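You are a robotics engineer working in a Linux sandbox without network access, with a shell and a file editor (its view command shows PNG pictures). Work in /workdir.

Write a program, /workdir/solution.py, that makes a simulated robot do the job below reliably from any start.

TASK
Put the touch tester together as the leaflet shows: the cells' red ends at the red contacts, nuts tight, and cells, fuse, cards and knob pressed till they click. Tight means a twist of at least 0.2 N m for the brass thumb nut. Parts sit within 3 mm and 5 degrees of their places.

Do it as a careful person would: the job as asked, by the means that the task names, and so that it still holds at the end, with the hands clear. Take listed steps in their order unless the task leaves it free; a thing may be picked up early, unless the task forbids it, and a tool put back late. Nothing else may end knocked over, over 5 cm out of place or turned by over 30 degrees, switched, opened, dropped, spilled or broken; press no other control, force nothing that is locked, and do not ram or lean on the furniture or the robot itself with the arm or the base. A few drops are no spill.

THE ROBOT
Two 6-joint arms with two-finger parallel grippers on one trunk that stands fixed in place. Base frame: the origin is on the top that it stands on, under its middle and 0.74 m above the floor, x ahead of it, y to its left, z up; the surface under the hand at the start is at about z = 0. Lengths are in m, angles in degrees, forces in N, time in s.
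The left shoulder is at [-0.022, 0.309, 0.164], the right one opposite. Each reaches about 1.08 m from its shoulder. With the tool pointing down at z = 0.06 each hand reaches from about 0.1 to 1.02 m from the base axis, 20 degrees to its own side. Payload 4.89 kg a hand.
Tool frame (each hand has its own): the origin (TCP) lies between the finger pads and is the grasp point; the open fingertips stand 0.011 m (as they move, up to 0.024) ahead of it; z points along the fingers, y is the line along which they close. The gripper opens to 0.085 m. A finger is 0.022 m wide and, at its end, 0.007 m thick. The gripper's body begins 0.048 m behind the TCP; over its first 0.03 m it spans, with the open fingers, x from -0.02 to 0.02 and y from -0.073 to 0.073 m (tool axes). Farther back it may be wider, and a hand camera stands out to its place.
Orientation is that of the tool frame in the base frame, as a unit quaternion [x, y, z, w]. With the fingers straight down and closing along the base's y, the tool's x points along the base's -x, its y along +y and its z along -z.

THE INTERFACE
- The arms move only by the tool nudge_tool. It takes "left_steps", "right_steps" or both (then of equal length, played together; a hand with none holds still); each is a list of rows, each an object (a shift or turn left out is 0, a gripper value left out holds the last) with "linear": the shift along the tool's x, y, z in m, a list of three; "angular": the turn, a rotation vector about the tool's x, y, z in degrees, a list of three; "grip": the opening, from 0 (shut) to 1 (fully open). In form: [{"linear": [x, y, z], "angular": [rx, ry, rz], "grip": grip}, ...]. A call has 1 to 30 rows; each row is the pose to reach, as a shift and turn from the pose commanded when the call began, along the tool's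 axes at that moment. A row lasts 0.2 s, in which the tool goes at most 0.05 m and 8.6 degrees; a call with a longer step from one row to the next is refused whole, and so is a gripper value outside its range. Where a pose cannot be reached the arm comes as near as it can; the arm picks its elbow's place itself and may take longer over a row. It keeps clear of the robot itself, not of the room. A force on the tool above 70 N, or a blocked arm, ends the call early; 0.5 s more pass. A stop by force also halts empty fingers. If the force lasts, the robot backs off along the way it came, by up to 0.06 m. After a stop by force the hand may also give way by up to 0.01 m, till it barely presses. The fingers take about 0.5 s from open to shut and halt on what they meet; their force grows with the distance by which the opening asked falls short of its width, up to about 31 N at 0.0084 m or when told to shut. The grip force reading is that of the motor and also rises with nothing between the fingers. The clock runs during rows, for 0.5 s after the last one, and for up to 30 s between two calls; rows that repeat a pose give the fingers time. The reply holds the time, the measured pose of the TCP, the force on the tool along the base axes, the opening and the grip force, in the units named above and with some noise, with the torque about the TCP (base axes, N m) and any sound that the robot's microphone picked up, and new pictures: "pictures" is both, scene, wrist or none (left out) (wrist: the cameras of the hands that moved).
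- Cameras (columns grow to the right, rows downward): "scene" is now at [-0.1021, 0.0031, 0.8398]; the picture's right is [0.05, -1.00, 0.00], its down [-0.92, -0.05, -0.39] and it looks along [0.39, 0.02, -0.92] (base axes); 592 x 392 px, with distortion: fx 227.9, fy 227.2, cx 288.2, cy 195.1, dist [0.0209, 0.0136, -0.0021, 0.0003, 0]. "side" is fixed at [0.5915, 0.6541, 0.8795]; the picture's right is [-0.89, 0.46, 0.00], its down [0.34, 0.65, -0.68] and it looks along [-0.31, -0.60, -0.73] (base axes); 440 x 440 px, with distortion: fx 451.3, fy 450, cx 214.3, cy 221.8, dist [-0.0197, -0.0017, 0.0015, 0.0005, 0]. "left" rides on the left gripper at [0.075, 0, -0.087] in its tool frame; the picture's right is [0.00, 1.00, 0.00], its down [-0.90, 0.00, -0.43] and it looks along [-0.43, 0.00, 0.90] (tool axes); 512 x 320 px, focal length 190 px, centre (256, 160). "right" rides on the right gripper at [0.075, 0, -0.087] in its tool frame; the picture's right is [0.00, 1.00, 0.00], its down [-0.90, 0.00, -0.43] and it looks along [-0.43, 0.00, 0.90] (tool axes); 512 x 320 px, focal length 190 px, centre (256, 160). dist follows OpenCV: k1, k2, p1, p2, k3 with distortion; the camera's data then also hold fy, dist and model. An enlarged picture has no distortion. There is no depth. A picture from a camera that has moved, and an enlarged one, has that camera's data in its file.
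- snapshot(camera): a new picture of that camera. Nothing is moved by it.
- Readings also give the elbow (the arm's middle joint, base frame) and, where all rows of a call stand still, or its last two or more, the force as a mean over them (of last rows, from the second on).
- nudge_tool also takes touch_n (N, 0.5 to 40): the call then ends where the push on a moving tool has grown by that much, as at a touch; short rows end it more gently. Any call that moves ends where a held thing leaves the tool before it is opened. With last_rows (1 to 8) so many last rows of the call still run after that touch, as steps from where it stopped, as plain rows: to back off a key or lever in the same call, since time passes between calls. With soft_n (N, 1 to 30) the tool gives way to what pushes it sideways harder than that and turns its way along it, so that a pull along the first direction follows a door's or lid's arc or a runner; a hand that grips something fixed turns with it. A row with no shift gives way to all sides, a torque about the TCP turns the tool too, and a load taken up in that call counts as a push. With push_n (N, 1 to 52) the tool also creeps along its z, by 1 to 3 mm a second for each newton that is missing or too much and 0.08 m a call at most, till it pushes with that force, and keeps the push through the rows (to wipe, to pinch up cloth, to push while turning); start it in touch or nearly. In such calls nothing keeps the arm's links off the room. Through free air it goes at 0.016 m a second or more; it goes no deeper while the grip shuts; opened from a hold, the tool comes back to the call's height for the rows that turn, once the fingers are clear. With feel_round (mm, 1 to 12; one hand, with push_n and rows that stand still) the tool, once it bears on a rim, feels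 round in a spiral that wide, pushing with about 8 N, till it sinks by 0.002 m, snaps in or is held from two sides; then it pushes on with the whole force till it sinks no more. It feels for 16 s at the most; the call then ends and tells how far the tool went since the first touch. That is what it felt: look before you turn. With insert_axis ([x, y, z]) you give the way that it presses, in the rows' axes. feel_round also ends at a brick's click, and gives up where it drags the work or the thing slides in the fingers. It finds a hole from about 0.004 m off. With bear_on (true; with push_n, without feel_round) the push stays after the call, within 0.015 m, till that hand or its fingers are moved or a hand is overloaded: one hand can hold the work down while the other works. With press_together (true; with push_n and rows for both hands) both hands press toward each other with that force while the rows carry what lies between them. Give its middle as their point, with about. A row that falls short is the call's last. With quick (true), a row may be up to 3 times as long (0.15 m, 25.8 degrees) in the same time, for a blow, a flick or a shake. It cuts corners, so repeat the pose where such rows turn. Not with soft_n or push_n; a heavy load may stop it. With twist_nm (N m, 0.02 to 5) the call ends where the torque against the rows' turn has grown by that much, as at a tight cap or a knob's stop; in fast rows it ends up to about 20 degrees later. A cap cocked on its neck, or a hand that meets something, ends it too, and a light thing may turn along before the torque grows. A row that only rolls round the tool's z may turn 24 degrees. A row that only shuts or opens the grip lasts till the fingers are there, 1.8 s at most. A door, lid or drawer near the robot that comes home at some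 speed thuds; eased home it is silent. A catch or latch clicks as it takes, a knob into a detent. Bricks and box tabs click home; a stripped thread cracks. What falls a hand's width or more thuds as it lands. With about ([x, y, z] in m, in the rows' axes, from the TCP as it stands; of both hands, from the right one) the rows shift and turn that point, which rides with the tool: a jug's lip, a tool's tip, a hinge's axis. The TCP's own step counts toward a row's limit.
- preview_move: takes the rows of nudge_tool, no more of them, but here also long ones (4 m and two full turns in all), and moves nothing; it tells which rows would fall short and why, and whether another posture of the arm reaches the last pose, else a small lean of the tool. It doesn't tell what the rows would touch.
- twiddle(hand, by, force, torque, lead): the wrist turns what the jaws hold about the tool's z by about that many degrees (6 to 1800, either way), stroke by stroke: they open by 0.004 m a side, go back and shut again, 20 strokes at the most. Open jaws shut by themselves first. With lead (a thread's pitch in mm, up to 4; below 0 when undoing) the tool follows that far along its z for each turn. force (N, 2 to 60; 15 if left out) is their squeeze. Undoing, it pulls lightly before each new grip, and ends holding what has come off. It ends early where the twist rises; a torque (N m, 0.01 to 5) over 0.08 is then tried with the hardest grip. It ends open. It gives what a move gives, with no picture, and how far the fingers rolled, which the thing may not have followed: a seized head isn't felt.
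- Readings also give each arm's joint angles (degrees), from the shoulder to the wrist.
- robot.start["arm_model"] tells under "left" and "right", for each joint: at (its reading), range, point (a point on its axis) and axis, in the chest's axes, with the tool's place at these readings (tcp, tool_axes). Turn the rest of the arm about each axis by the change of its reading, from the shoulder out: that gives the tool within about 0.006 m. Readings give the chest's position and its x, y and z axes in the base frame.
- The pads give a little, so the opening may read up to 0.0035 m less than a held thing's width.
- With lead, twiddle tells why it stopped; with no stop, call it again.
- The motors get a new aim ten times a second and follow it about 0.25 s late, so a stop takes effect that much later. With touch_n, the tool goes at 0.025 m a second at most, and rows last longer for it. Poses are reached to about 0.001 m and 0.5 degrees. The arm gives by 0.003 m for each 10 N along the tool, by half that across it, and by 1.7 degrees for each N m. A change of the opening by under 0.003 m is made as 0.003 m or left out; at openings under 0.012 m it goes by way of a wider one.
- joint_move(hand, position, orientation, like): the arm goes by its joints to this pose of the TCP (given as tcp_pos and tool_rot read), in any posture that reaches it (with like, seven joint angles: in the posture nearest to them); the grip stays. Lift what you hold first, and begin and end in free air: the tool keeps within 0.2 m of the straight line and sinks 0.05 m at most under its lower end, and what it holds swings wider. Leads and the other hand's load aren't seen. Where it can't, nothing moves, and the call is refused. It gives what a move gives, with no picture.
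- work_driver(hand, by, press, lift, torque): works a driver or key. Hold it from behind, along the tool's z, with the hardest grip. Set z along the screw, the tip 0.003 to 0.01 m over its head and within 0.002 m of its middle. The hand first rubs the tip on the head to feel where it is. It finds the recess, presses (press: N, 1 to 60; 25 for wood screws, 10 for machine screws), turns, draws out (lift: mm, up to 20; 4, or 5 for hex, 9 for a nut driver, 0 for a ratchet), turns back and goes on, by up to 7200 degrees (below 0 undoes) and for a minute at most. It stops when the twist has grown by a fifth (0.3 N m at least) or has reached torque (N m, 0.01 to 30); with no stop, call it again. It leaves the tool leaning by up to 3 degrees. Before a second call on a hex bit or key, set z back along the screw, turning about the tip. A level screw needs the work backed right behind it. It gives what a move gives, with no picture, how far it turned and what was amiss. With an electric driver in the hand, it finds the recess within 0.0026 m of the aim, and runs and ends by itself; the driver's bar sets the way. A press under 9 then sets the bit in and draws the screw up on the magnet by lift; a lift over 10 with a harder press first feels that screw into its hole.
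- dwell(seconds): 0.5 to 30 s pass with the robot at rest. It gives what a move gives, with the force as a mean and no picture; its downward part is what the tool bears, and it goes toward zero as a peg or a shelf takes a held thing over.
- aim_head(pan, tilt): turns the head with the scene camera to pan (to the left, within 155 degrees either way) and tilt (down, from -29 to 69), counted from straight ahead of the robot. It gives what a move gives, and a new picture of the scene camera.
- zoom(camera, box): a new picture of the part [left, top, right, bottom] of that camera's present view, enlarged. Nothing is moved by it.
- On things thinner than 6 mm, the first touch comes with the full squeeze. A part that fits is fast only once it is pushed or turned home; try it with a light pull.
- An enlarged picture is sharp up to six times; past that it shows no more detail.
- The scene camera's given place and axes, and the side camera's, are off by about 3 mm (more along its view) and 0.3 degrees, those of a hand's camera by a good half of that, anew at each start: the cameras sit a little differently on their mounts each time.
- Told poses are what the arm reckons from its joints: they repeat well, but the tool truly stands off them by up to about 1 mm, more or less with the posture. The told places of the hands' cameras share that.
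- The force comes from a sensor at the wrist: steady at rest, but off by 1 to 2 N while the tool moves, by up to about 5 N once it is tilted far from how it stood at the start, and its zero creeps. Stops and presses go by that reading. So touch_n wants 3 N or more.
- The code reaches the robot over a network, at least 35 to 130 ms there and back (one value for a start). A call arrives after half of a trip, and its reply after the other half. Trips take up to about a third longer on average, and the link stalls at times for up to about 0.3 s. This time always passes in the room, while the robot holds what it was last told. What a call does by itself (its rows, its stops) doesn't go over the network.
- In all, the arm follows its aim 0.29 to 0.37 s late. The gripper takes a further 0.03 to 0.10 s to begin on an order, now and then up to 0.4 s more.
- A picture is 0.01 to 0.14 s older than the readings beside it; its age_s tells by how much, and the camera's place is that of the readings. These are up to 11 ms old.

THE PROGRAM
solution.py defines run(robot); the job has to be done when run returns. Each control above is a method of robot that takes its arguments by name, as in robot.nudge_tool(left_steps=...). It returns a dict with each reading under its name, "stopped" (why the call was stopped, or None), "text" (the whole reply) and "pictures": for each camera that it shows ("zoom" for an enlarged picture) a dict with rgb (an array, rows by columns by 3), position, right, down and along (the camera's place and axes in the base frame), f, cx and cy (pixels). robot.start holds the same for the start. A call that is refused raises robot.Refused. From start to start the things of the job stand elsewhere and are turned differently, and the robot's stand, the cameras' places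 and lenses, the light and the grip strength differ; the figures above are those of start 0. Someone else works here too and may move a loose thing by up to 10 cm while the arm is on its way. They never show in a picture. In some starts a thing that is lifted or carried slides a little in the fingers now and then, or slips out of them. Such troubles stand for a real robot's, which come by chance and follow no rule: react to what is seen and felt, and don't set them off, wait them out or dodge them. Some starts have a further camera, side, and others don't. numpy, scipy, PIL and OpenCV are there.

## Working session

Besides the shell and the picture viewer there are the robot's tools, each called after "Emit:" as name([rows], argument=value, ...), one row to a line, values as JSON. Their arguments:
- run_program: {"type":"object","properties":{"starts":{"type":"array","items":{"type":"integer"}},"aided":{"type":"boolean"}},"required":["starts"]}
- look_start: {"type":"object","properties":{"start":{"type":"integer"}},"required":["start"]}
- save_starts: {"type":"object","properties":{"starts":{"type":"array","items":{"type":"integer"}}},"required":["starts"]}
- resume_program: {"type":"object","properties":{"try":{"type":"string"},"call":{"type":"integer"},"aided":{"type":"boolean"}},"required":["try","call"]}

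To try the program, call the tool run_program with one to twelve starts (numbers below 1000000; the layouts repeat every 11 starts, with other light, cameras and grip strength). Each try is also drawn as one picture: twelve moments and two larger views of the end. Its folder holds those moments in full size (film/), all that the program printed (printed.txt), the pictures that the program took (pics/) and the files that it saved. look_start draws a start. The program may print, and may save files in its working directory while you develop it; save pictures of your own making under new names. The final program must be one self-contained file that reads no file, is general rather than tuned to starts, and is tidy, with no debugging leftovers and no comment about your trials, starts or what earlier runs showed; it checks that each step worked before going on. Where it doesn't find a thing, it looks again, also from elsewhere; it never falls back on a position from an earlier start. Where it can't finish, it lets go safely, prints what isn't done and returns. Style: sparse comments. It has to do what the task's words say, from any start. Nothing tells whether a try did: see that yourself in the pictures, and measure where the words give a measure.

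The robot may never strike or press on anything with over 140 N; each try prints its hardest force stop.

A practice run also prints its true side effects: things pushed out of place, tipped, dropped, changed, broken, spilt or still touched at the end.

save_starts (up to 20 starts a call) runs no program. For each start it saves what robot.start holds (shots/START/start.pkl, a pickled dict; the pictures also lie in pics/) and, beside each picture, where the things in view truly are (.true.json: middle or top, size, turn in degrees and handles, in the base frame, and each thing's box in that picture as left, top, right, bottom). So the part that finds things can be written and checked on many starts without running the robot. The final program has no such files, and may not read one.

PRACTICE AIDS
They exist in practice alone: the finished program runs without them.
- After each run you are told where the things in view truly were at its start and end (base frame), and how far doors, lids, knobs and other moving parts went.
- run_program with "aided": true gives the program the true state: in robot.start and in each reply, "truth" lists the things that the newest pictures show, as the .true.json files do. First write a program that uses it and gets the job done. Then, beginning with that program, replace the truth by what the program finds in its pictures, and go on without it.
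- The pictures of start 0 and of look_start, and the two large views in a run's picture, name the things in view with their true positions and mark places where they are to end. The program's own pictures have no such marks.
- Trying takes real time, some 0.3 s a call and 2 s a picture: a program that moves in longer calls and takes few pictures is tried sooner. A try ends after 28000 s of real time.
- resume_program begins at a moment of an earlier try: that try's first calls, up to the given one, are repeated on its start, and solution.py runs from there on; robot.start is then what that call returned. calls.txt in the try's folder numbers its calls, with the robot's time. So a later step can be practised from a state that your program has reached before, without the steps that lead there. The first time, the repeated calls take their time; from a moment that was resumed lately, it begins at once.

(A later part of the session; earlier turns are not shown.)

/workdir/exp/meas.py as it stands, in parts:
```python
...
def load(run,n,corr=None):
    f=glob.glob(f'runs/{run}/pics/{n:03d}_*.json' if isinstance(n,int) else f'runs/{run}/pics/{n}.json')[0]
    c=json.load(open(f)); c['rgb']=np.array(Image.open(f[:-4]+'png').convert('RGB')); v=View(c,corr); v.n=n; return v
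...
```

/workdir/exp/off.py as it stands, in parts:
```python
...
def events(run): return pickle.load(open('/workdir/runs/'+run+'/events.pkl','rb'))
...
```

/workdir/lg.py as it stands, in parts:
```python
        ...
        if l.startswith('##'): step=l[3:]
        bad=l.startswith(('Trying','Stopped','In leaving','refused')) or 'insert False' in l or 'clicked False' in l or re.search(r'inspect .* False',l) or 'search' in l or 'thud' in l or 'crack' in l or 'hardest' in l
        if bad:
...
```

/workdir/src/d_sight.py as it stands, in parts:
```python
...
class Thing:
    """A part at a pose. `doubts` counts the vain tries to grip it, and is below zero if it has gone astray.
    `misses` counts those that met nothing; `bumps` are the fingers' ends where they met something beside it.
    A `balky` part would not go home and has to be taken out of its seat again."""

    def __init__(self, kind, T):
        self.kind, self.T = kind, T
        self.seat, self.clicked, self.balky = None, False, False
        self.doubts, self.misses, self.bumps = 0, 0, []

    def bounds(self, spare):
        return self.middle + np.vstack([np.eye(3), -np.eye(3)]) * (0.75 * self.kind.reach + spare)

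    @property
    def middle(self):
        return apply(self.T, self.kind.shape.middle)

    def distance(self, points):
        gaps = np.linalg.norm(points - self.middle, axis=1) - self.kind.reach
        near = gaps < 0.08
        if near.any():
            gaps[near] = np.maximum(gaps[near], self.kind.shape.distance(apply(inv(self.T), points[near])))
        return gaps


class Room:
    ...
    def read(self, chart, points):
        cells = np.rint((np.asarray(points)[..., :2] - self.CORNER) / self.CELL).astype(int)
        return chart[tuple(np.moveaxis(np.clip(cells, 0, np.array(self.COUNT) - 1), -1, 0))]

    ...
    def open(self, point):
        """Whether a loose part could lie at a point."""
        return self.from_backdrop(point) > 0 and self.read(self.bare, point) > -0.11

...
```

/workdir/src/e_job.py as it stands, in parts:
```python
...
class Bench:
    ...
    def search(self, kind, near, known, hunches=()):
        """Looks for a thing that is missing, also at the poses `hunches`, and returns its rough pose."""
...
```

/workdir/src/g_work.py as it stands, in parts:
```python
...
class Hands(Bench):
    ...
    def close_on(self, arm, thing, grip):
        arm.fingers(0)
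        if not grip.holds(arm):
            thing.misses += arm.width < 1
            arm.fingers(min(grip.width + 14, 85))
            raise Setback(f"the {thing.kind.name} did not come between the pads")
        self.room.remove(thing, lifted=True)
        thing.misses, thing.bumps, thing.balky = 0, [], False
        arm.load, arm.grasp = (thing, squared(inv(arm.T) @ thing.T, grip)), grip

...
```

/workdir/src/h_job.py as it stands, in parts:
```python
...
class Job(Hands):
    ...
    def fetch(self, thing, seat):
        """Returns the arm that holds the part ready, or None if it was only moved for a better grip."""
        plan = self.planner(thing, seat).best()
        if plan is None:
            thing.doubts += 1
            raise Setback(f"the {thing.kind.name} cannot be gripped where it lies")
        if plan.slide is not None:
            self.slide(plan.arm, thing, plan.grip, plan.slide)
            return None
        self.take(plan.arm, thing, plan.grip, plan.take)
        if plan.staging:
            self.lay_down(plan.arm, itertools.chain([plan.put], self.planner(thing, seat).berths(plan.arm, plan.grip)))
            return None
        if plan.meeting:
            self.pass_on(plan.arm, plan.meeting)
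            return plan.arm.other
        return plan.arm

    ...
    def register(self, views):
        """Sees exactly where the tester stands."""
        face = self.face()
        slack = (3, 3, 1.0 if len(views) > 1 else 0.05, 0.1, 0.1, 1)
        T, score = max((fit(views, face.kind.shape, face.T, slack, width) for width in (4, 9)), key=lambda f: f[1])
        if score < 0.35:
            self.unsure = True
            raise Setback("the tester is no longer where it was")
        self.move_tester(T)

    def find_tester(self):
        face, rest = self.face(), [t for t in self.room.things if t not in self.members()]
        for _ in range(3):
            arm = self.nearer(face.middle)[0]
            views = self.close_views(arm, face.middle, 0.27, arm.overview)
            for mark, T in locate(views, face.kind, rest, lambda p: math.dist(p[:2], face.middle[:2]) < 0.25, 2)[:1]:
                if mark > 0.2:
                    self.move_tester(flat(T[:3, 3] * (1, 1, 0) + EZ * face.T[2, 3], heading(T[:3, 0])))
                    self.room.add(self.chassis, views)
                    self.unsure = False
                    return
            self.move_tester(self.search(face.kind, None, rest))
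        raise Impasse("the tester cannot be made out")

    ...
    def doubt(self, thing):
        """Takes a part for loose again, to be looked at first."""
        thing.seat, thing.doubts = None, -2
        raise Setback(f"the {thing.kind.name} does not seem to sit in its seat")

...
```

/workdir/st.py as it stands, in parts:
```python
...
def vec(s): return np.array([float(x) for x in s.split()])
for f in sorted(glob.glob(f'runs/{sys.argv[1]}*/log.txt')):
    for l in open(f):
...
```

Emit:
run_program(starts=[66,67,68,69,70,71,72,73], aided=true)

```text
start 66: the program ran to its end; ended at 4201 s after 2559 calls; force stops 0; side effects: none; picture: runs/037_start66/film.png
truly, at the start (base frame, m): touch tester chassis middle [0.29, -0.072, 0.026], turned 2.0 degrees; main board middle [0.388, -0.285, 0.018], turned 83.0 degrees; tester cover middle [0.19, 0.16, 0.014], turned -80.0 degrees; cell middle [0.349, -0.478, 0.009], turned 29.0 degrees; cell middle [0.434, -0.414, 0.009], turned 166.0 degrees; fuse middle [0.158, -0.266, 0.01], turned -22.0 degrees; brass thumb nut middle [0.171, 0.34, 0.007], turned 112.0 degrees; brass thumb nut middle [0.262, 0.338, 0.007], turned 140.0 degrees; round knob middle [0.218, 0.45, 0.008], turned -176.0 degrees; red model card middle [0.308, -0.242, 0.026], turned -90.0 degrees; blue model card middle [0.308, -0.338, 0.026], turned -90.0 degrees; yellow model card middle [0.308, -0.306, 0.026], turned -90.0 degrees; white model card middle [0.308, -0.211, 0.026], turned -90.0 degrees; tester leaflet middle [0.583, -0.031, 0.133], turned -81.0 degrees; cell rest middle [0.253, -0.425, 0.007], turned -90.0 degrees; sealed cragfil carton middle [0.617, -0.485, 0.052], turned -92.0 degrees
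truly, at the end (base frame, m): touch tester chassis middle [0.289, -0.074, 0.026], turned 3.0 degrees; main board middle [0.288, -0.043, 0.034], turned 3.0 degrees; tester cover middle [0.29, -0.074, 0.05], turned 3.0 degrees; cell middle [0.344, -0.123, 0.021], turned 3.0 degrees; cell middle [0.24, -0.128, 0.021], turned 3.0 degrees; brass thumb nut middle [0.203, -0.098, 0.046], turned 137.0 degrees; brass thumb nut middle [0.378, -0.089, 0.046], turned 92.0 degrees; round knob middle [0.218, 0.45, 0.008], turned -176.0 degrees; red model card middle [0.238, -0.046, 0.041], turned 3.0 degrees; blue model card middle [0.266, -0.044, 0.041], turned 3.0 degrees; yellow model card middle [0.295, -0.043, 0.041], turned 3.0 degrees; white model card middle [0.307, -0.056, 0.054], turned 2.0 degrees; sealed ampelvo carton middle [0.615, 0.515, 0.051], turned -90.0 degrees; sealed cragfil carton middle [0.617, -0.485, 0.052], turned -92.0 degrees; sealed cragfil carton middle [0.623, -0.61, 0.052], turned -88.0 degrees; cell rest middle [0.253, -0.425, 0.007], turned -90.0 degrees
left 2 setbacks 12 real 5171 ['Stopped SKIP', 'Stopped CRASH                                               ']

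start 67: the program ran to its end; ended at 2599 s after 1374 calls; force stops 0; side effects: none; picture: runs/037_start67/film.png
truly, at the start (base frame, m): touch tester chassis middle [0.218, 0.006, 0.026], turned -18.0 degrees; main board middle [0.04, -0.215, 0.028], turned -3.0 degrees; tester cover middle [0.218, 0.249, 0.014], turned -88.0 degrees; cell middle [0.288, -0.458, 0.009], turned -126.0 degrees; cell middle [0.345, -0.406, 0.009], turned 40.0 degrees; fuse middle [0.362, -0.248, 0.003], turned 127.0 degrees; brass thumb nut middle [0.288, 0.418, 0.007], turned -91.0 degrees; brass thumb nut middle [0.24, 0.515, 0.007], turned -4.0 degrees; round knob middle [0.349, 0.426, 0.008], turned -157.0 degrees; red model card middle [0.247, -0.183, 0.026], turned -87.0 degrees; blue model card middle [0.252, -0.278, 0.026], turned -87.0 degrees; yellow model card middle [0.25, -0.246, 0.026], turned -87.0 degrees; white model card middle [0.246, -0.151, 0.026], turned -87.0 degrees; tester leaflet middle [0.514, 0.012, 0.133], turned -104.0 degrees; sealed cragfil carton middle [0.571, -0.305, 0.052], turned -89.0 degrees; sealed cragfil carton middle [0.567, -0.435, 0.052], turned -92.0 degrees
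truly, at the end (base frame, m): touch tester chassis middle [0.218, 0.006, 0.026], turned -18.0 degrees; main board middle [0.227, 0.034, 0.034], turned -18.0 degrees; tester cover middle [0.218, 0.005, 0.05], turned -18.0 degrees; cell middle [0.251, -0.085, 0.017], turned -15.0 degrees; cell middle [0.152, -0.028, 0.021], turned -18.0 degrees; fuse middle [0.202, -0.044, 0.021], turned 162.0 degrees; brass thumb nut middle [0.128, 0.014, 0.046], turned 171.0 degrees; brass thumb nut middle [0.055, 0.028, 0.007], turned -108.0 degrees; round knob middle [0.349, 0.426, 0.008], turned -157.0 degrees; red model card middle [0.247, -0.183, 0.026], turned -87.0 degrees; blue model card middle [0.252, -0.279, 0.026], turned -87.0 degrees; yellow model card middle [0.25, -0.247, 0.026], turned -87.0 degrees; white model card middle [0.246, -0.151, 0.026], turned -87.0 degrees; ribbed board rest middle [0.087, -0.229, 0.007], turned -85.0 degrees; slotted card holder middle [0.249, -0.215, 0.009], turned -87.0 degrees; sealed cragfil carton middle [0.573, -0.56, 0.052], turned -88.0 degrees
left 6 setbacks 50 real 4399 ['Stopped SKIP', 'Stopped CRASH                                               ']

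start 68: the program ran to its end; ended at 3551 s after 2014 calls; force stops 1, the hardest at 70 N; side effects: none; picture: runs/037_start68/film.png
truly, at the start (base frame, m): touch tester chassis middle [0.308, 0.058, 0.026], turned -82.0 degrees; main board middle [0.083, -0.174, 0.026], turned -84.0 degrees; tester cover middle [0.309, 0.31, 0.014], turned -7.0 degrees; cell middle [0.16, -0.343, 0.009], turned 65.0 degrees; cell middle [0.254, -0.208, 0.009], turned 116.0 degrees; fuse middle [0.293, -0.132, 0.003], turned -85.0 degrees; brass thumb nut middle [0.355, 0.555, 0.007], turned 74.0 degrees; brass thumb nut middle [0.376, 0.473, 0.007], turned 126.0 degrees; round knob middle [0.199, 0.441, 0.008], turned -107.0 degrees; red model card middle [0.387, -0.147, 0.026], turned -82.0 degrees; blue model card middle [0.401, -0.242, 0.026], turned -82.0 degrees; yellow model card middle [0.396, -0.21, 0.026], turned -82.0 degrees; white model card middle [0.382, -0.116, 0.026], turned -82.0 degrees; sealed ampelvo carton middle [0.611, 0.36, 0.051], turned -92.0 degrees; sealed ampelvo carton middle [0.619, 0.49, 0.051], turned -88.0 degrees; sealed cragfil carton middle [0.621, -0.255, 0.052], turned -89.0 degrees
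truly, at the end (base frame, m): touch tester chassis middle [0.307, 0.057, 0.026], turned -82.0 degrees; main board middle [0.337, 0.061, 0.034], turned -82.0 degrees; tester cover middle [0.306, 0.056, 0.05], turned -82.0 degrees; cell middle [0.248, 0.102, 0.021], turned -83.0 degrees; cell middle [0.263, -0.001, 0.021], turned -83.0 degrees; fuse middle [0.256, 0.05, 0.021], turned 97.0 degrees; brass thumb nut middle [0.275, 0.142, 0.046], turned -42.0 degrees; brass thumb nut middle [0.299, -0.033, 0.046], turned 20.0 degrees; round knob middle [0.199, 0.441, 0.008], turned -107.0 degrees; red model card middle [0.12, 0.09, 0.015], turned -180.0 degrees; blue model card middle [0.334, 0.083, 0.041], turned -82.0 degrees; yellow model card middle [0.337, 0.055, 0.041], turned -82.0 degrees; white model card middle [0.271, -0.148, 0.015], turned 150.0 degrees; slotted card holder middle [0.392, -0.179, 0.009], turned -82.0 degrees; ribbed board rest middle [0.147, -0.169, 0.007], turned -109.0 degrees; cell rest middle [0.253, -0.325, 0.007], turned -90.0 degrees
left 2 setbacks 17 real 4333 ['Stopped SKIP', 'Stopped CRASH                                               ']

start 69: the program ran to its end; ended at 4047 s after 2455 calls; force stops 2, the hardest at 70 N; side effects: none; picture: runs/037_start69/film.png
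truly, at the start (base frame, m): touch tester chassis middle [0.3, 0.01, 0.026], turned -91.0 degrees; main board middle [0.111, -0.165, 0.018], turned -88.0 degrees; tester cover middle [0.329, 0.267, 0.014], turned -13.0 degrees; cell middle [0.189, -0.377, 0.009], turned 67.0 degrees; cell middle [0.323, -0.445, 0.011], turned -66.0 degrees; fuse middle [0.434, -0.132, 0.003], turned 59.0 degrees; brass thumb nut middle [0.062, 0.19, 0.007], turned 105.0 degrees; brass thumb nut middle [0.22, 0.449, 0.007], turned 23.0 degrees; round knob middle [0.116, 0.317, 0.008], turned 15.0 degrees; red model card middle [0.322, -0.204, 0.026], turned -88.0 degrees; blue model card middle [0.326, -0.3, 0.026], turned -88.0 degrees; yellow model card middle [0.324, -0.268, 0.026], turned -88.0 degrees; white model card middle [0.32, -0.173, 0.026], turned -88.0 degrees; sealed cragfil carton middle [0.623, -0.56, 0.052], turned -88.0 degrees; sealed cragfil carton middle [0.617, -0.435, 0.052], turned -92.0 degrees; tester leaflet middle [0.574, -0.006, 0.133], turned -89.0 degrees
truly, at the end (base frame, m): touch tester chassis middle [0.298, 0.01, 0.026], turned -92.0 degrees; main board middle [0.328, 0.008, 0.034], turned -92.0 degrees; tester cover middle [0.297, 0.009, 0.05], turned -92.0 degrees; cell middle [0.248, 0.063, 0.021], turned -92.0 degrees; fuse middle [0.246, 0.011, 0.021], turned -92.0 degrees; brass thumb nut middle [0.281, 0.098, 0.046], turned -33.0 degrees; brass thumb nut middle [0.275, -0.078, 0.046], turned -63.0 degrees; round knob middle [0.116, 0.317, 0.008], turned 15.0 degrees; red model card middle [0.329, 0.058, 0.041], turned 88.0 degrees; blue model card middle [0.328, 0.03, 0.041], turned -92.0 degrees; yellow model card middle [0.327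, 0.002, 0.041], turned 88.0 degrees; white model card middle [0.301, -0.012, 0.043], turned -171.0 degrees; sealed ampelvo carton middle [0.615, 0.565, 0.051], turned -90.0 degrees; cell rest middle [0.362, -0.388, 0.007], turned -81.0 degrees; sealed cragfil carton middle [0.623, -0.56, 0.052], turned -88.0 degrees; sealed ampelvo carton middle [0.619, 0.44, 0.051], turned -88.0 degrees
left 2 setbacks 46 real 5736 ['Stopped SKIP', 'Stopped CRASH                                               ']

start 70: the program ran to its end; ended at 3490 s after 1785 calls; force stops 0; side effects: none; picture: runs/037_start70/film.png
truly, at the start (base frame, m): touch tester chassis middle [0.306, -0.057, 0.026], turned 178.0 degrees; main board middle [0.068, -0.134, 0.028], turned -146.0 degrees; tester cover middle [0.198, 0.223, 0.014], turned -171.0 degrees; cell middle [0.303, -0.42, 0.013], turned -3.0 degrees; cell middle [0.402, -0.4, 0.009], turned 12.0 degrees; fuse middle [0.358, -0.265, 0.003], turned -152.0 degrees; brass thumb nut middle [0.194, 0.394, 0.007], turned -33.0 degrees; brass thumb nut middle [0.319, 0.423, 0.007], turned -95.0 degrees; round knob middle [0.403, 0.342, 0.008], turned 100.0 degrees; red model card middle [0.3, -0.245, 0.026], turned -94.0 degrees; blue model card middle [0.294, -0.34, 0.026], turned -94.0 degrees; yellow model card middle [0.296, -0.308, 0.026], turned -94.0 degrees; white model card middle [0.302, -0.214, 0.026], turned -94.0 degrees; sealed cragfil carton middle [0.617, -0.485, 0.052], turned -92.0 degrees; sealed cragfil carton middle [0.623, -0.61, 0.052], turned -88.0 degrees; sealed cragfil carton middle [0.621, -0.355, 0.052], turned -89.0 degrees
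truly, at the end (base frame, m): touch tester chassis middle [0.307, -0.057, 0.026], turned 177.0 degrees; main board middle [0.306, -0.087, 0.034], turned 177.0 degrees; tester cover middle [0.307, -0.056, 0.05], turned 177.0 degrees; cell middle [0.362, -0.007, 0.021], turned 177.0 degrees; cell middle [0.366, 0.018, 0.017], turned 177.0 degrees; fuse middle [0.121, 0.032, 0.01], turned -30.0 degrees; brass thumb nut middle [0.396, -0.041, 0.046], turned -32.0 degrees; brass thumb nut middle [0.319, 0.423, 0.007], turned -95.0 degrees; round knob middle [0.403, 0.342, 0.008], turned 100.0 degrees; red model card middle [0.3, -0.245, 0.026], turned -94.0 degrees; blue model card middle [0.294, -0.34, 0.026], turned -94.0 degrees; yellow model card middle [0.296, -0.308, 0.026], turned -94.0 degrees; white model card middle [0.302, -0.214, 0.026], turned -94.0 degrees; tester leaflet middle [0.592, -0.062, 0.133], turned -84.0 degrees; slotted card holder middle [0.298, -0.277, 0.009], turned -94.0 degrees; ribbed board rest middle [0.124, -0.175, 0.007], turned -77.0 degrees
left 6 setbacks 51 real 4580 ['Stopped SKIP', 'Stopped SKIP', 'Stopped CRASH                                               ']

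start 71: the program ran to its end; ended at 3410 s after 1876 calls; force stops 0; side effects: none; picture: runs/037_start71/film.png
truly, at the start (base frame, m): touch tester chassis middle [0.175, -0.152, 0.026], turned -168.0 degrees; main board middle [0.198, -0.512, 0.031], turned 4.0 degrees; tester cover middle [0.244, 0.132, 0.014], turned -102.0 degrees; cell middle [0.231, -0.612, 0.009], turned 132.0 degrees; cell middle [0.336, -0.578, 0.009], turned 18.0 degrees; fuse middle [0.347, -0.464, 0.003], turned -13.0 degrees; brass thumb nut middle [0.071, 0.237, 0.007], turned 60.0 degrees; brass thumb nut middle [0.321, 0.313, 0.007], turned 165.0 degrees; round knob middle [0.383, 0.223, 0.008], turned 109.0 degrees; red model card middle [0.361, -0.235, 0.026], turned -88.0 degrees; blue model card middle [0.365, -0.331, 0.026], turned -88.0 degrees; yellow model card middle [0.364, -0.299, 0.026], turned -88.0 degrees; white model card middle [0.36, -0.204, 0.026], turned -88.0 degrees; tester leaflet middle [0.531, -0.146, 0.133], turned -88.0 degrees; sealed ampelvo carton middle [0.611, 0.16, 0.051], turned -92.0 degrees; slotted card holder middle [0.363, -0.268, 0.009], turned -88.0 degrees
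truly, at the end (base frame, m): touch tester chassis middle [0.174, -0.153, 0.026], turned -167.0 degrees; main board middle [0.181, -0.182, 0.034], turned -167.0 degrees; tester cover middle [0.174, -0.152, 0.05], turned -167.0 degrees; cell middle [0.111, -0.114, 0.021], turned -166.0 degrees; cell middle [0.213, -0.09, 0.021], turned -166.0 degrees; fuse middle [0.162, -0.102, 0.021], turned 13.0 degrees; brass thumb nut middle [0.255, -0.113, 0.046], turned 56.0 degrees; brass thumb nut middle [0.084, -0.153, 0.046], turned 10.0 degrees; round knob middle [0.383, 0.223, 0.008], turned 109.0 degrees; red model card middle [0.23, -0.17, 0.041], turned -167.0 degrees; blue model card middle [0.203, -0.177, 0.041], turned 13.0 degrees; yellow model card middle [0.21, 0.031, 0.021], turned -90.0 degrees; white model card middle [0.36, -0.203, 0.026], turned -88.0 degrees; slotted card holder middle [0.363, -0.267, 0.009], turned -88.0 degrees; tester leaflet middle [0.531, -0.146, 0.133], turned -88.0 degrees; sealed cragfil carton middle [0.617, -0.585, 0.052], turned -93.0 degrees
left 3 setbacks 20 real 4240 ['Stopped CRASH                                               ']

start 72: the program ran to its end; ended at 3076 s after 1703 calls; force stops 0; side effects: none; picture: runs/037_start72/film.png
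truly, at the start (base frame, m): touch tester chassis middle [0.296, -0.053, 0.026], turned -100.0 degrees; main board middle [0.087, -0.216, 0.031], turned -170.0 degrees; tester cover middle [0.329, 0.231, 0.014], turned 90.0 degrees; cell middle [0.355, -0.543, 0.009], turned -104.0 degrees; cell middle [0.428, -0.395, 0.009], turned 78.0 degrees; fuse middle [0.385, -0.245, 0.003], turned 77.0 degrees; brass thumb nut middle [0.096, 0.298, 0.007], turned 39.0 degrees; brass thumb nut middle [0.173, 0.187, 0.007], turned -100.0 degrees; round knob middle [0.192, 0.453, 0.008], turned 48.0 degrees; red model card middle [0.308, -0.242, 0.026], turned -90.0 degrees; blue model card middle [0.308, -0.338, 0.026], turned -90.0 degrees; yellow model card middle [0.308, -0.306, 0.026], turned -90.0 degrees; white model card middle [0.308, -0.211, 0.026], turned -90.0 degrees; sealed cragfil carton middle [0.623, -0.61, 0.052], turned -88.0 degrees; sealed cragfil carton middle [0.617, -0.485, 0.052], turned -92.0 degrees; tester leaflet middle [0.588, -0.051, 0.133], turned -87.0 degrees
truly, at the end (base frame, m): touch tester chassis middle [0.294, -0.05, 0.026], turned -100.0 degrees; main board middle [0.323, -0.055, 0.034], turned -100.0 degrees; tester cover middle [0.294, -0.051, 0.05], turned -100.0 degrees; cell middle [0.251, 0.01, 0.021], turned -100.0 degrees; cell middle [0.234, -0.092, 0.021], turned -100.0 degrees; fuse middle [0.243, -0.041, 0.021], turned -100.0 degrees; brass thumb nut middle [0.259, -0.133, 0.046], turned 28.0 degrees; brass thumb nut middle [0.289, 0.04, 0.046], turned -120.0 degrees; round knob middle [0.313, -0.114, 0.049], turned -74.0 degrees; red model card middle [0.332, -0.006, 0.041], turned -100.0 degrees; blue model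 card middle [0.327, -0.033, 0.041], turned -100.0 degrees; yellow model card middle [0.322, -0.061, 0.041], turned -100.0 degrees; white model card middle [0.317, -0.089, 0.041], turned 80.0 degrees; sealed ampelvo carton middle [0.615, 0.515, 0.051], turned -90.0 degrees; sealed cragfil carton middle [0.617, -0.485, 0.052], turned -92.0 degrees; sealed cragfil carton middle [0.623, -0.61, 0.052], turned -88.0 degrees
left 0 setbacks 21 real 4042 []

start 73: the program ran to its end; ended at 3382 s after 1732 calls; force stops 0; side effects: none; picture: runs/037_start73/film.png
truly, at the start (base frame, m): touch tester chassis middle [0.22, 0.141, 0.026], turned -84.0 degrees; main board middle [0.124, -0.093, 0.025], turned -174.0 degrees; tester cover middle [0.297, 0.407, 0.014], turned 77.0 degrees; cell middle [0.11, -0.201, 0.009], turned 25.0 degrees; cell middle [0.249, -0.305, 0.009], turned -34.0 degrees; fuse middle [0.247, -0.076, 0.008], turned 0.0 degrees; brass thumb nut middle [0.257, 0.572, 0.007], turned 31.0 degrees; brass thumb nut middle [0.339, 0.57, 0.007], turned -79.0 degrees; round knob middle [0.382, 0.62, 0.008], turned 126.0 degrees; red model card middle [0.373, 0.02, 0.026], turned -90.0 degrees; blue model card middle [0.372, -0.076, 0.026], turned -90.0 degrees; yellow model card middle [0.372, -0.044, 0.026], turned -90.0 degrees; white model card middle [0.373, 0.051, 0.026], turned -90.0 degrees; tester leaflet middle [0.531, 0.162, 0.133], turned -87.0 degrees; slotted card holder middle [0.372, -0.013, 0.009], turned -90.0 degrees; sealed ampelvo carton middle [0.619, 0.59, 0.051], turned -88.0 degrees
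truly, at the end (base frame, m): touch tester chassis middle [0.263, 0.077, 0.048], turned -77.0 degrees; main board middle [0.289, 0.084, 0.062], turned -77.0 degrees; tester cover middle [0.257, 0.078, 0.072], turned -77.0 degrees; cell middle [0.177, 0.114, 0.021], turned -77.0 degrees; cell middle [0.202, 0.115, 0.03], turned -77.0 degrees; fuse middle [0.12, -0.062, 0.01], turned 0.0 degrees; brass thumb nut middle [0.259, -0.012, 0.072], turned -55.0 degrees; brass thumb nut middle [0.22, 0.158, 0.057], turned 159.0 degrees; round knob middle [0.382, 0.62, 0.008], turned 126.0 degrees; red model card middle [0.38, -0.009, 0.026], turned -91.0 degrees; blue model card middle [0.379, -0.105, 0.026], turned -91.0 degrees; yellow model card middle [0.379, -0.073, 0.026], turned -91.0 degrees; white model card middle [0.38, 0.023, 0.026], turned -91.0 degrees; ribbed board rest middle [0.213, -0.075, 0.007], turned -90.0 degrees; slotted card holder middle [0.379, -0.04, 0.009], turned -91.0 degrees; tester leaflet middle [0.531, 0.162, 0.133], turned -87.0 degrees
left 6 setbacks 49 real 4269 ['Stopped SKIP', 'Stopped SKIP', 'Stopped CRASH                                               ']
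```

```bash
cd /workdir; cat > rn.py <<'EOF'
import sys,glob,re
# rn.py RUNPREFIX : one line per forced drop with what followed
for f in sorted(glob.glob(f'runs/{sys.argv[1]}*/log.txt')):
    print('=====',f.split('/')[1]); cur=None
    def flush():
        if cur: print(cur[0],'|',re.sub(r'(\S+)( \1\b)+',lambda m:m[1]+'*%d'%(m[0].count(' ')+1),' '.join(cur[1:]))[:230])
    for l in open(f):
        if l.startswith('FORCED'): flush(); cur=[l.split('DROP')[1].split('[')[0].strip()]; continue
        if l.startswith('##'): flush(); cur=None
        if cur is None: continue
        if (m:=re.search(r'plan (\(.(\w+)|None).* at \[(.*?)\]',l)):
            if not any(c.startswith('@') for c in cur): cur.append('@'+','.join('%.0f'%float(x) for x in m[3].split()))
            cur.append(m[2] or 'NONE')
        elif 'search' in l: cur.append('S')
        elif re.search(r'inspect .* False',l): cur.append('x')
        elif l.startswith('Trying') and 'forced' not in l:
            for k,v in (('met something','bump'),('did not come','miss'),('slipped','slip'),('cannot be gripped',''),('no longer','gone'),('made out','unclear'),('no way','noway'),('seem to sit','unseated')):
                if k in l: cur+= ['!'+v] if v else []; break
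            else: cur.append('!'+l[14:50].replace(' ','_'))
        elif 'SKIP' in l: cur.append('SKIP')
    flush()
EOF
python rn.py 037
```

```text
===== 037_start66
cell | S @-40,-56,29 direct
cell | S @62,-52,27 direct
cell | S @65,-8,17 direct
fuse | S @20,7,28 stage*28 SKIP
nut | S @-126,-26,14 pass
nut | S @30,12,39 direct
red card | S @-6,4,43 stage pass
yellow card | S @29,50,47 slide stage pass
white card | S x*2 S x*2 S x*2 S x*2 S x*2 !unclear
===== 037_start67
cell | S @-68,-25,25 direct
cell | S @58,-74,17 NONE*4 stage !miss stage !miss NONE*23 SKIP
fuse | S @66,7,23 stage pass
fuse | S @-3,-9,13 stage !miss stage pass
fuse | S @42,-106,2 stage !miss stage !bump slide stage pass
nut | S @-164,-26,14 stage !bump direct
===== 037_start68
cell | S @-65,-24,25 direct
cell | S @40,-52,27 direct
cell | S @38,-31,17 direct
fuse | S @-36,-73,10 stage pass
fuse | S @82,-215,2 pass
fuse | S @1,-20,14 pass !bump stage pass
nut | S @-61,-36,39 direct
nut | S @67,-2,39 direct
red card | S @-13,32,54 stage*29 SKIP
yellow card | S @-36,34,39 direct
white card | S @166,38,14 pass !bump slide pass !the_white_card_was_missed_in_passing !the_white_card_would_not_go_into_its x*2 S stage
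===== 037_start69
cell | S @-30,-76,17 stage direct
cell | S @32,-77,17 stage !miss NONE stage !miss NONE*26 SKIP
fuse | S @-36,-234,2 stage pass
fuse | S @16,-43,10 slide stage !miss stage pass
fuse | S @11,-46,28 pass !miss x pass !miss S stage pass
nut | S @-58,24,53 pass
nut | S @71,22,39 direct
red card | S @-56,50,43 pass
yellow card | S @6,62,43 pass
white card | S x*2 S x*2 S x*2 S x*2 S x*2 !unclear
===== 037_start70
cell | S @-56,-76,17 stage !miss NONE slide NONE slide NONE slide NONE slide NONE*2 direct !bump NONE direct !bump NONE stage !miss direct !bump NONE direct
fuse | S @-13,-188,2 pass
fuse | S @39,-28,10 stage pass
fuse | S @46,-28,18 stage*26 SKIP
nut | S @-139,-41,-0 direct !miss x*2 S direct
===== 037_start71
cell | S @-50,-0,27 direct
cell | S @90,-6,36 stage direct
cell | S @76,-50,33 direct
fuse | S @24,-24,10 pass
fuse | S @0,-27,10 stage pass
fuse | S @-85,-1,21 stage pass
nut | S @-86,-37,39 direct
nut | S @163,-29,14 pass !noway pass !noway slide pass !noway pass !noway slide pass !noway slide pass !noway slide pass !noway slide pass !noway slide pass
red card | S @4,-6,43 stage pass !slip S pass
yellow card | S @-41,36,81 stage*20
===== 037_start72
cell | S @-22,-29,17 stage direct
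cell | S @79,-70,33 stage direct
cell | S @44,-14,17 direct
fuse | S @-62,2,20 stage pass !the_fuse_was_missed_in_passing_it_on !the_fuse_would_not_go_into_its_seat. pass
fuse | S @-18,-34,10 stage pass
fuse | S @67,-33,10 slide stage direct
nut | S @-70,-28,52 pass
nut | S @56,-55,39 direct
red card | S @-56,19,43 pass
yellow card | S @-71,164,4 stage pass
white card | S @145,-37,4 stage !miss slide stage !miss S slide stage !miss stage !miss S slide stage !bump stage !miss stage !bump slide stage pass
knob | S @91,47,39 direct
===== 037_start73
cell | S @-59,-76,17 NONE*2 direct
fuse | S @36,-161,2 stage pass
fuse | S @-5,-26,10 stage pass !miss x*2 S direct
fuse | S @-11,-26,18 stage*15 !gone stage*5 SKIP
nut | S @-80,-46,39 direct
nut | S @143,-61,4 slide direct !bump stage direct !unseated direct !gone !the_right_arm_was_stopped_on_its_way S
```

```bash
cd /workdir; for s in 66:fuse 68:red 70:fuse 71:yellow 73:fuse; do r=${s%:*}; echo "== $s"; awk -v k="${s#*:}" '/^FORCED DROP/{n=NR; on=($3==k)} on{buf[NR]=$0; if(/^FORCED/) start=NR} END{c=0; for(i=start;i<start+60 && c<9;i++) if(buf[i]~/plan|laid|gauge|took/){print substr(buf[i],1,150); c++}}' runs/037_start$r/log.txt; done
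```

```text
== 66:fuse
  plan ('stage', 'right', 'w5.0', 'g28 t2') 2s at [20.4  7.  28. ] [  -2.1 -126.2 -127.8]
 [415] took right w4.951509191829453/5.2 lean 0 c2
 [418] gauge 0.40 slide [-0.6 -0.  -0.7] [-0.1  0.3  0. ] err [-0.4  0.1  0.6]
 [422] laid down at [121. -60.]
  plan ('stage', 'left', 'w4.6', 'g5 t1') 2s at [-168.3   28.     9.7] [89.9 -1.4 -1.6]
 [440] took left w4.6/5.2 lean 0 c1
 [443] gauge 0.49 slide [ 0.1 -0.3 -1.5] [-0.  -9.4 -0. ] err [ 0.1 -0.1  0.6]
 [447] laid down at [120. -65.]
  plan ('stage', 'left', 'w4.6', 'g5 t1') 2s at [-169.9   27.5    9.7] [89.9 -1.1 -1.3]
== 68:red
  plan ('stage', 'right', 'w8.1', 'g20 t1') 2s at [-13.4  31.5  54.1] [  13.5 -120.5 -120.6]
 [959] took right w8.1/8.0 lean 0 c1
 [962] gauge 0.75 slide [-0.3 -0.   0.1] [-0.  -0.2  0. ] err [-0.7 -0.  -0.4]
 [966] laid down at [120.  76.]
  plan ('stage', 'right', 'w8.1', 'g20 t1') 2s at [ -78.3 -177.3   14.7] [72.8 63.6 63.7]
 [989] took right w8.1/8.0 lean 0 c1
 [992] gauge 0.77 slide [-0.1 -0.   0.4] [-0.1 -0.   0.1] err [ 0.  -0.5 -0.5]
 [996] laid down at [121.  76.]
  plan ('stage', 'right', 'w8.1', 'g20 t1') 2s at [ -78.3 -177.    14.7] [72.9 63.3 63.4]
== 70:fuse
  plan ('stage', 'right', 'w4.6', 'g8 t17') 3s at [ 45.5 -28.2  17.5] [ 14.8 119.8 119.8]
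 [947] took right w4.6/5.3 lean 30 c17
 [950] gauge 0.68 slide [ 0.   0.2 -0.3] [ 0.1  0.9 -0. ] err [-0.3  0.3 -0.1]
 [954] laid down at [120.  29.]
  plan ('stage', 'left', 'w4.6', 'g8 t15') 2s at [183.9 -71.    9.4] [ -32.3  108.5 -108.5]
 [973] took left w4.6/5.3 lean 30 c15
 [976] gauge 0.47 slide [ 0.1 -0.3  0.5] [-0.   1.8  0.1] err [ 0.3  0.2 -0.5]
 [980] laid down at [121.  29.]
  plan ('stage', 'left', 'w4.6', 'g8 t15') 2s at [183.3 -70.3   9.4] [87.5 25.1 25. ]
== 71:yellow
  plan ('stage', 'right', 'w30.0', 'g42 t0') 3s at [-41.3  35.5  81.2] [ 0.000e+00 -1.799e+02 -1.000e-01]
 [1385] took right w30.00004469836927/30.1 lean 0 c0
 [1388] gauge 0.42 slide [-0.3 -0.2  0.8] [ 0.1 -0.2  0.1] err [-0.3 -0.7 -0.7]
 [1392] laid down at [210.  30.]
  plan ('stage', 'right', 'w30.0', 'g20 t1') 3s at [ -79.1 -168.2   42. ] [ 110.9 -141.8   -0.2]
 [1413] took right w30/30.1 lean 0 c1
 [1416] gauge 0.36 slide [-0.2  0.1  1.5] [-0.   0.1  0.2] err [-0.5 -0.7 -1. ]
 [1420] laid down at [210.  30.]
  plan ('stage', 'right', 'w30.0', 'g20 t1') 3s at [ -79.5 -168.1   42. ] [ 111.7 -141.1   -0.2]
== 73:fuse
  plan ('stage', 'left', 'w4.9', 'g29 t14') 2s at [-11.2 -25.5  17.5] [89.8  5.8  6.1]
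 [803] took left w4.944601078376441/5.1 lean 0 c14
 [807] gauge 0.21 slide [6.  0.5 0.2] [-0.2  2.3 -0. ] err [-1.5 -5.9  1.1]
 [811] laid down at [121. -52.]
  plan ('stage', 'right', 'w4.6', 'g5 t2') 2s at [ 179. -117.   10.] [75.  59.1 59.3]
 [830] took right w4.6/5.1 lean 0 c2
 [833] gauge 0.58 slide [ 1.2 -0.2  0.7] [-0.1  0.3  0.1] err [ 0.7  0.3 -0.7]
 [837] laid down at [120. -65.]
  plan ('stage', 'left', 'w4.6', 'g5 t1') 2s at [ 180.9 -117.2   10. ] [72.4 63.9 64.1]
```

```bash
cd /workdir; for r in 67 69 70; do echo "== $r"; awk '/^## 3/{exit} /plan |took|slid |inspect cell|Trying/{print substr($0,1,135)}' runs/037_start$r/log.txt | grep -v "cannot be gripped" | awk '/-7[0-9]\./{on=1} on' | head -24; done
```

```text
== 67
  plan None 14s at [ 58.5 -73.8  17. ] [-0.   0.2 -0.1]
 [301] inspect cell right True [250.2 -83.7  17.2] [  0.    0.  -18.3] err [-1.2 -1.6  0.2]
  plan None 14s at [ 58.7 -74.3  17. ] [-0.   0.2 -0.2]
 [309] inspect cell right True [249.9 -83.8  17.2] [  0.    0.  -18.3] err [-1.5 -1.6  0.2]
  plan None 14s at [ 58.5 -74.4  17. ] [-0.   0.2 -0.3]
 [317] inspect cell right True [250.  -83.6  17.2] [  0.    0.  -18.2] err [-1.4 -1.5  0.2]
  plan None 13s at [ 58.5 -74.3  17. ] [-0.   0.2 -0.2]
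 [325] inspect cell right True [249.9 -83.6  17.2] [  0.    0.  -18.3] err [-1.5 -1.5  0.2]
  plan ('stage', 'left', 'w24.7', 'g77 t19') 17s at [ 58.4 -74.3  17. ] [-0.   0.2 -0.3]
Trying again: the cell did not come between the pads.
 [349] inspect cell right True [250.7 -84.1  17.2] [  0.    0.  -15.4] err [-1.7  0.   0.2]
  plan ('stage', 'left', 'w24.7', 'g77 t29') 18s at [ 59.3 -74.5  17. ] [0.  0.2 2.6]
Trying again: the cell did not come between the pads.
 [372] inspect cell right True [251.4 -85.9  17.2] [  0.    0.  -14.8] err [-2.   0.2  0.2]
  plan None 15s at [ 60.6 -76.   17. ] [0.  0.2 3.2]
 [380] inspect cell right True [251.3 -86.1  17.2] [  0.    0.  -14.6] err [-2.1 -0.   0.2]
  plan None 16s at [ 60.5 -76.2  17. ] [0.  0.2 3.4]
 [388] inspect cell right True [251.5 -86.   17.2] [  0.    0.  -14.9] err [-1.9  0.1  0.2]
  plan None 15s at [ 60.6 -76.1  17. ] [0.  0.2 3.1]
 [396] inspect cell right True [251.2 -86.   17.2] [  0.    0.  -14.7] err [-2.2  0.2  0.2]
  plan None 15s at [ 60.4 -76.1  17. ] [0.  0.2 3.3]
 [404] inspect cell right True [251.2 -86.   17.2] [  0.    0.  -14.7] err [-2.2  0.1  0.2]
  plan None 15s at [ 60.4 -76.2  17. ] [0.  0.2 3.3]
 [412] inspect cell right True [251.4 -86.2  17.2] [  0.    0.  -14.7] err [-2.  -0.   0.2]
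== 69
  plan ('stage', 'right', 'w64.2', 'g94 t16') 11s at [-30.5 -75.6  17. ] [ 0.  -0.1 -0.7]
 [188] took right w64.20000156888995/64.9 lean 20 c16
 [205] inspect cell left True [116.9  90.4   9. ] [  0.    0.  -89.9] err [-1.1  0.8  0. ]
  plan ('direct', 'right', 'w18.0', 'g0 t1') 0s at [ -75.1 -184.6    8.8] [ 0.  -0.1  1.8]
 [218] took right w18/18.0 lean 0 c1
 [253] inspect cell right True [ 187.7 -376.8    9. ] [ 0.  -0.  67.3] err [-1.4 -0.2  0. ]
  plan ('direct', 'right', 'w18.0', 'g13 t39') 7s at [ 389.3 -102.7    9.4] [-1.000e-01 -1.000e-01  1.585e+02]
 [262] took right w18/18.0 lean 33 c39
Trying again: forced.
 [286] inspect cell right True [221.1 -20.3  17.1] [  0.    0.  -91.6] err [0.1 0.1 0.1]
  plan ('stage', 'right', 'w64.2', 'g103 t9') 12s at [ 32.1 -77.1  17. ] [ 0.1 -0.1 -0.4]
Trying again: the cell did not come between the pads.
 [304] inspect cell right True [222.8 -47.9  17.1] [ -0.  -0. -92.] err [-0.2  0.5  0.1]
  plan None 12s at [ 59.7 -74.8  17. ] [ 0.1 -0.1 -0.7]
 [312] inspect cell right True [222.4 -47.6  17.1] [ -0.   -0.  -91.9] err [-0.6  0.8  0.1]
  plan ('stage', 'right', 'w24.7', 'g50 t20') 11s at [ 59.4 -75.3  17. ] [ 0.1 -0.1 -0.7]
Trying again: the cell did not come between the pads.
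 [330] inspect cell right True [220.5 -50.7  17.1] [ -0.   -0.  -92.2] err [-0.5  0.7  0.1]
  plan None 11s at [ 62.5 -77.   17. ] [ 0.1 -0.1 -0.9]
 [338] inspect cell right True [220.4 -50.7  17.1] [ -0.   -0.  -92.1] err [-0.6  0.7  0.1]
  plan None 11s at [ 62.6 -77.2  17. ] [ 0.1 -0.1 -0.9]
 [346] inspect cell right True [220.2 -50.7  17.1] [ -0.   -0.  -92.3] err [-0.8  0.7  0.1]
  plan None 11s at [ 62.5 -77.3  17. ] [ 0.1 -0.1 -1.1]
 [354] inspect cell right True [220.2 -50.7  17.1] [ -0.   -0.  -92.3] err [-0.8  0.7  0.1]
== 70
  plan ('stage', 'right', 'w24.8', 'g50 t11') 13s at [-55.7 -76.1  17. ] [0.  0.  2.5]
Trying again: the cell did not come between the pads.
 [194] inspect cell left True [370.4  18.7  17. ] [  0.   -0.  177.3] err [ 1.8 -0.3  0. ]
  plan None 13s at [-61.3 -78.9  17. ] [ 0.   0.  -0.2]
 [202] inspect cell left True [371.1  19.   17. ] [ -0.    0.  178.4] err [ 2.5 -0.   0. ]
  plan ('slide', 'right', 'w0.0', 'g12 t9') 14s at [-62.  -79.2  17. ] [0.  0.  0.8]
 [213] slid right to [368.8  21.9  17.4] [ -0.3   0.  178.4] wanted [367.7  21.2  17. ] [ -0.    0.  178.4] F [-0.3  0.7 -0.7]
 [222] inspect cell left True [369.7  18.5  17. ] [  0.   -0.  177.4] err [ 2.1 -0.5  0. ]
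  plan None 13s at [-60.6 -78.7  17. ] [ 0.   0.  -0.2]
 [230] inspect cell left True [370.2  18.8  17. ] [ -0.    0.  178.3] err [ 2.6 -0.2  0. ]
  plan ('slide', 'right', 'w0.0', 'g18 t1') 14s at [-61.1 -79.   17. ] [0.  0.  0.7]
 [242] slid right to [368.7  22.   17.1] [-1.000e-01  1.000e-01  1.783e+02] wanted [368.4  22.3  17. ] [ -0.    0.  178.3] F [ 0.  -0.2
 [252] inspect cell left True [369.3  18.4  17. ] [ -0.    0.  177.9] err [ 1.7 -0.6  0. ]
  plan None 13s at [-60.2 -78.5  17. ] [0.  0.  0.3]
 [260] inspect cell left True [370.2  18.5  17. ] [ -0.    0.  178.3] err [ 2.6 -0.5  0. ]
  plan ('slide', 'right', 'w0.0', 'g20 t9') 12s at [-61.1 -78.7  17. ] [0.  0.  0.7]
 [272] slid right to [365.4  21.2  18.5] [1.000e-01 1.000e-01 1.783e+02] wanted [359.2  25.5  17. ] [ -0.    0.  178.3] F [-0.5  1.1 -0
 [282] inspect cell left True [367.8  18.9  17. ] [  0.   -0.  177.4] err [ 2.2 -0.2  0. ]
  plan None 13s at [-58.7 -78.9  17. ] [ 0.   0.  -0.2]
 [290] inspect cell left True [368.2  19.   17. ] [ -0.    0.  178.4] err [2.6 0.  0. ]
  plan ('slide', 'right', 'w0.0', 'g12 t9') 14s at [-59.1 -79.1  17. ] [0.  0.  0.9]
 [302] slid right to [365.4  22.1  17.1] [ -0.3  -0.  178.5] wanted [364.8  21.2  17. ] [ -0.    0.  178.4] F [-0.4  0.5 -0.2]
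 [312] inspect cell left True [367.1  18.8  17. ] [  0.   -0.  177.2] err [ 1.5 -0.2  0. ]
  plan None 15s at [-58.  -78.9  17. ] [ 0.   0.  -0.3]
```

```bash
cd /workdir; awk '/^## 6/{on=1} on' runs/037_start73/log.txt | cut -c1-190 | grep -v "^   (touch" | head -60
```

```text
## 6 nut
 [1462] inspect nut left True [256.4 573.2   0. ] [ 0.  -0.   1.5] err [-0.6  1.2  0. ]
  plan ('direct', 'left', 'w25.4', 'g1 t10') 0s at [-4.226e+02  9.010e+01 -3.000e-01] [ 0.1 -0.2 84.6]
 [1471] took left w25.4/25.5 lean 10 c10
FORCED DROP nut [124. -75. 102.] t 3461
Trying again: forced.
 [1489] search nut [169.  -3.  10.] up [-0.57 -0.    0.82] true [([170.0, -4.0, 10.0], 75.0, 35), ([188.0, 227.0, 46.0], 152.0, 0)]
 [1498] inspect nut right True [173.7  -6.6   3.8] [-46.3  11.4 146.1] err [ 0.1 -0.7 -0.5]
  plan ('slide', 'left', 'w0.0', 'g0 t0') 8s at [143.2 -61.4   3.8] [  38.2   20.1 -119.8]
 [1510] slid left to [165.6  -6.9   2.2] [-46.2  11.2 146.1] wanted [165.8  -7.6   3.8] [-46.3  11.4 146.1] F [-0.7 -0.8 -1.8]
 [1519] inspect nut right True [171.   -6.3   0. ] [-0.  -0.   3.5] err [ 0.  -0.3 -1. ]
  plan ('direct', 'left', 'w25.4', 'g0 t74') 8s at [142.5 -64.1  -0. ] [ 0.1 -0.2 86.6]
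Trying again: the fingers met something beside the nut.
 [1541] inspect nut right True [171.3  -6.3   0. ] [-0. -0.  3.] err [ 0.3 -0.3 -1. ]
  plan ('stage', 'right', 'w26.1', 'g29 t19') 39s at [142.5 -63.8  -0. ] [ 0.1 -0.2 86.1]
 [1550] took right w26.12005135015448/25.5 lean 0 c19
 [1553] gauge 0.83 slide [1.  0.  0.3] [0.3 4.6 2.3] err [ 0.5  0.2 -0.9]
 [1557] laid down at [ 330. -150.]
 [1563] inspect nut right True [ 329.4 -151.2    0. ] [-0.   0.  -2.3] err [ 0.4 -0.2  0. ]
  plan ('direct', 'right', 'w25.4', 'g0 t0') 0s at [305.4  75.8   0.7] [ 0.1 -0.2 80.8]
 [1572] took right w25.4/25.5 lean 0 c0
 [1578] unit moved [ 0.2  1.  -0.4] [ 0.  -0.  -0.3]
 [1578] pin at [0.5 0.5 0. ] [-0. -0.  0.]
 [1582] gauge 0.82 slide [1.  0.  0.1] [-0.   0.8 -0.6] err [-0.2  0.6  0.1]
 [1586] insert True touch [-0.3 -0.3  6. ] F [ 0.3 -0.7 -0.3] end [-0.3 -0.3  6. ] F [ 0.3 -0.7 -0.3] 
 [1595] unit moved [ 0.6 -0.6  3.1] [ 0. -0.  0.]
 [1595] observe [0.4 0.3 3.9] [-0.9 -0.3 -0.1]
  [1599] twiddle | fingers rolled: 900.0 / strokes: 6
 [1604] observe [-0.6  1.1  1. ] [-0.2 -0.9 -0.3]
  [1608] twiddle | fingers rolled: 900.0 / strokes: 6
 [1613] observe [ 0.   0.8 -1.2] [-1.2  0.9 -3.7]
  [1617] twiddle | fingers rolled: 333.0 / strokes: 4 / stopped: the twist at the wrist rose to the torque asked for
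 [1622] observe [ 0.3  0.7 -2.5] [-1.1  0.  -6.4]
Trying again: the nut does not seem to sit in its seat.
 [1633] inspect nut left True [207.1  52.5  39.2] [  0.   0. -91.] err [-0.9  0.5  0.2]
  plan ('direct', 'right', 'w25.4', 'g0 t0') 0s at [ 87.3 -20.2  39.1] [ 0.2  0.  -6.8]
 [1645] took right w25.4/26.4 lean 0 c0
Trying again: the tester is no longer where it was.
  [1655] nudge_tool | stopped in row 5 (right hand): the held thing left the tool; the commanded pose is now the measured one
Trying again: the right arm was stopped on its way: stopped in row 5 (right hand): the held thing left the tool; the commanded pose is now the measured one.
 [1718] search cover [256.  80.  73.] up [0.08 0.18 0.98] true [([257.0, 78.0, 72.0], -77.0, 11)]
Stopped CRASH                                                  ^^^^^^^^^^^^^^^^^^
<run_path>.OverBudget

Traceback (most recent call last):
  File "solution.py", line 2632, in run
    try: _run(spy)
         ~~~~^^^^^
  File "solution.py", line 2431, in run
    job.assemble()
    ~~~~~~~~~~~~^^
  File "solution.py", line 2412, in assemble
    self.install(*self.pending[0])
    ~~~~~~~~~~~~^^^^^^^^^^^^^^^^^^
  File "solution.py", line 2613, in install
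    k = len(STEPS) - len(self.pending); print('##', k, name); _install(self, name, seat); save_state(self, 's%d' % (k + 1))
                                                              ~~~~~~~~^^^^^^^^^^^^^^^^^^
  File "solution.py", line 2600, in install
    try: _install0(self, name, seat)
         ~~~~~~~~~^^^^^^^^^^^^^^^^^^
```

```bash
cd /workdir; cat > exp/t5.py <<'EOF'
exec(open('/workdir/exp/off.py').read())
Z=collections.defaultdict(list)
for d in sorted(glob.glob('/workdir/runs/03[47]_*/events.pkl')):
    E=[e for e in pickle.load(open(d,'rb')) if e['by']=='register' and len(e['a'][0])>1]
    for a,b in zip(E[::2],E[1::2]):
        T,s=max(a['r'],b['r'],key=lambda f:f[1]); name=a['a'][1]['shape']; z=T[2,3]*1000-(36 if name=='COVER' else 0)
        Z[name].append(z)
        if abs(z)>2: print(d.split('/')[-2],a['n'],name,'from %.1f'%(a['a'][2][2,3]*1000),[(round(e['r'][0][2,3]*1000,1),round(e['r'][1],2)) for e in (a,b)]) if len(Z[name])%3==0 else 0
for k,v in Z.items(): print(k,len(v),np.percentile(v,[0,2,10,50,90,98,100]).round(1))
EOF
python exp/t5.py | tail -25
```

```text
034_start57 529 COVER from 38.2 [(np.float64(38.1), 0.82), (np.float64(38.1), 0.81)]
034_start64 642 COVER from 33.6 [(np.float64(33.4), 0.74), (np.float64(33.4), 0.74)]
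037_start73 1595 COVER from 35.6 [(np.float64(38.7), 0.61), (np.float64(38.7), 0.61)]
037_start73 1622 COVER from 39.2 [(np.float64(39.6), 0.56), (np.float64(39.6), 0.56)]
CHASSIS 85 [-1.6 -0.9 -0.6  0.   0.4  0.7  0.8]
COVER 451 [-2.6 -1.9 -0.6  0.1  0.6  1.6  3.6]
```

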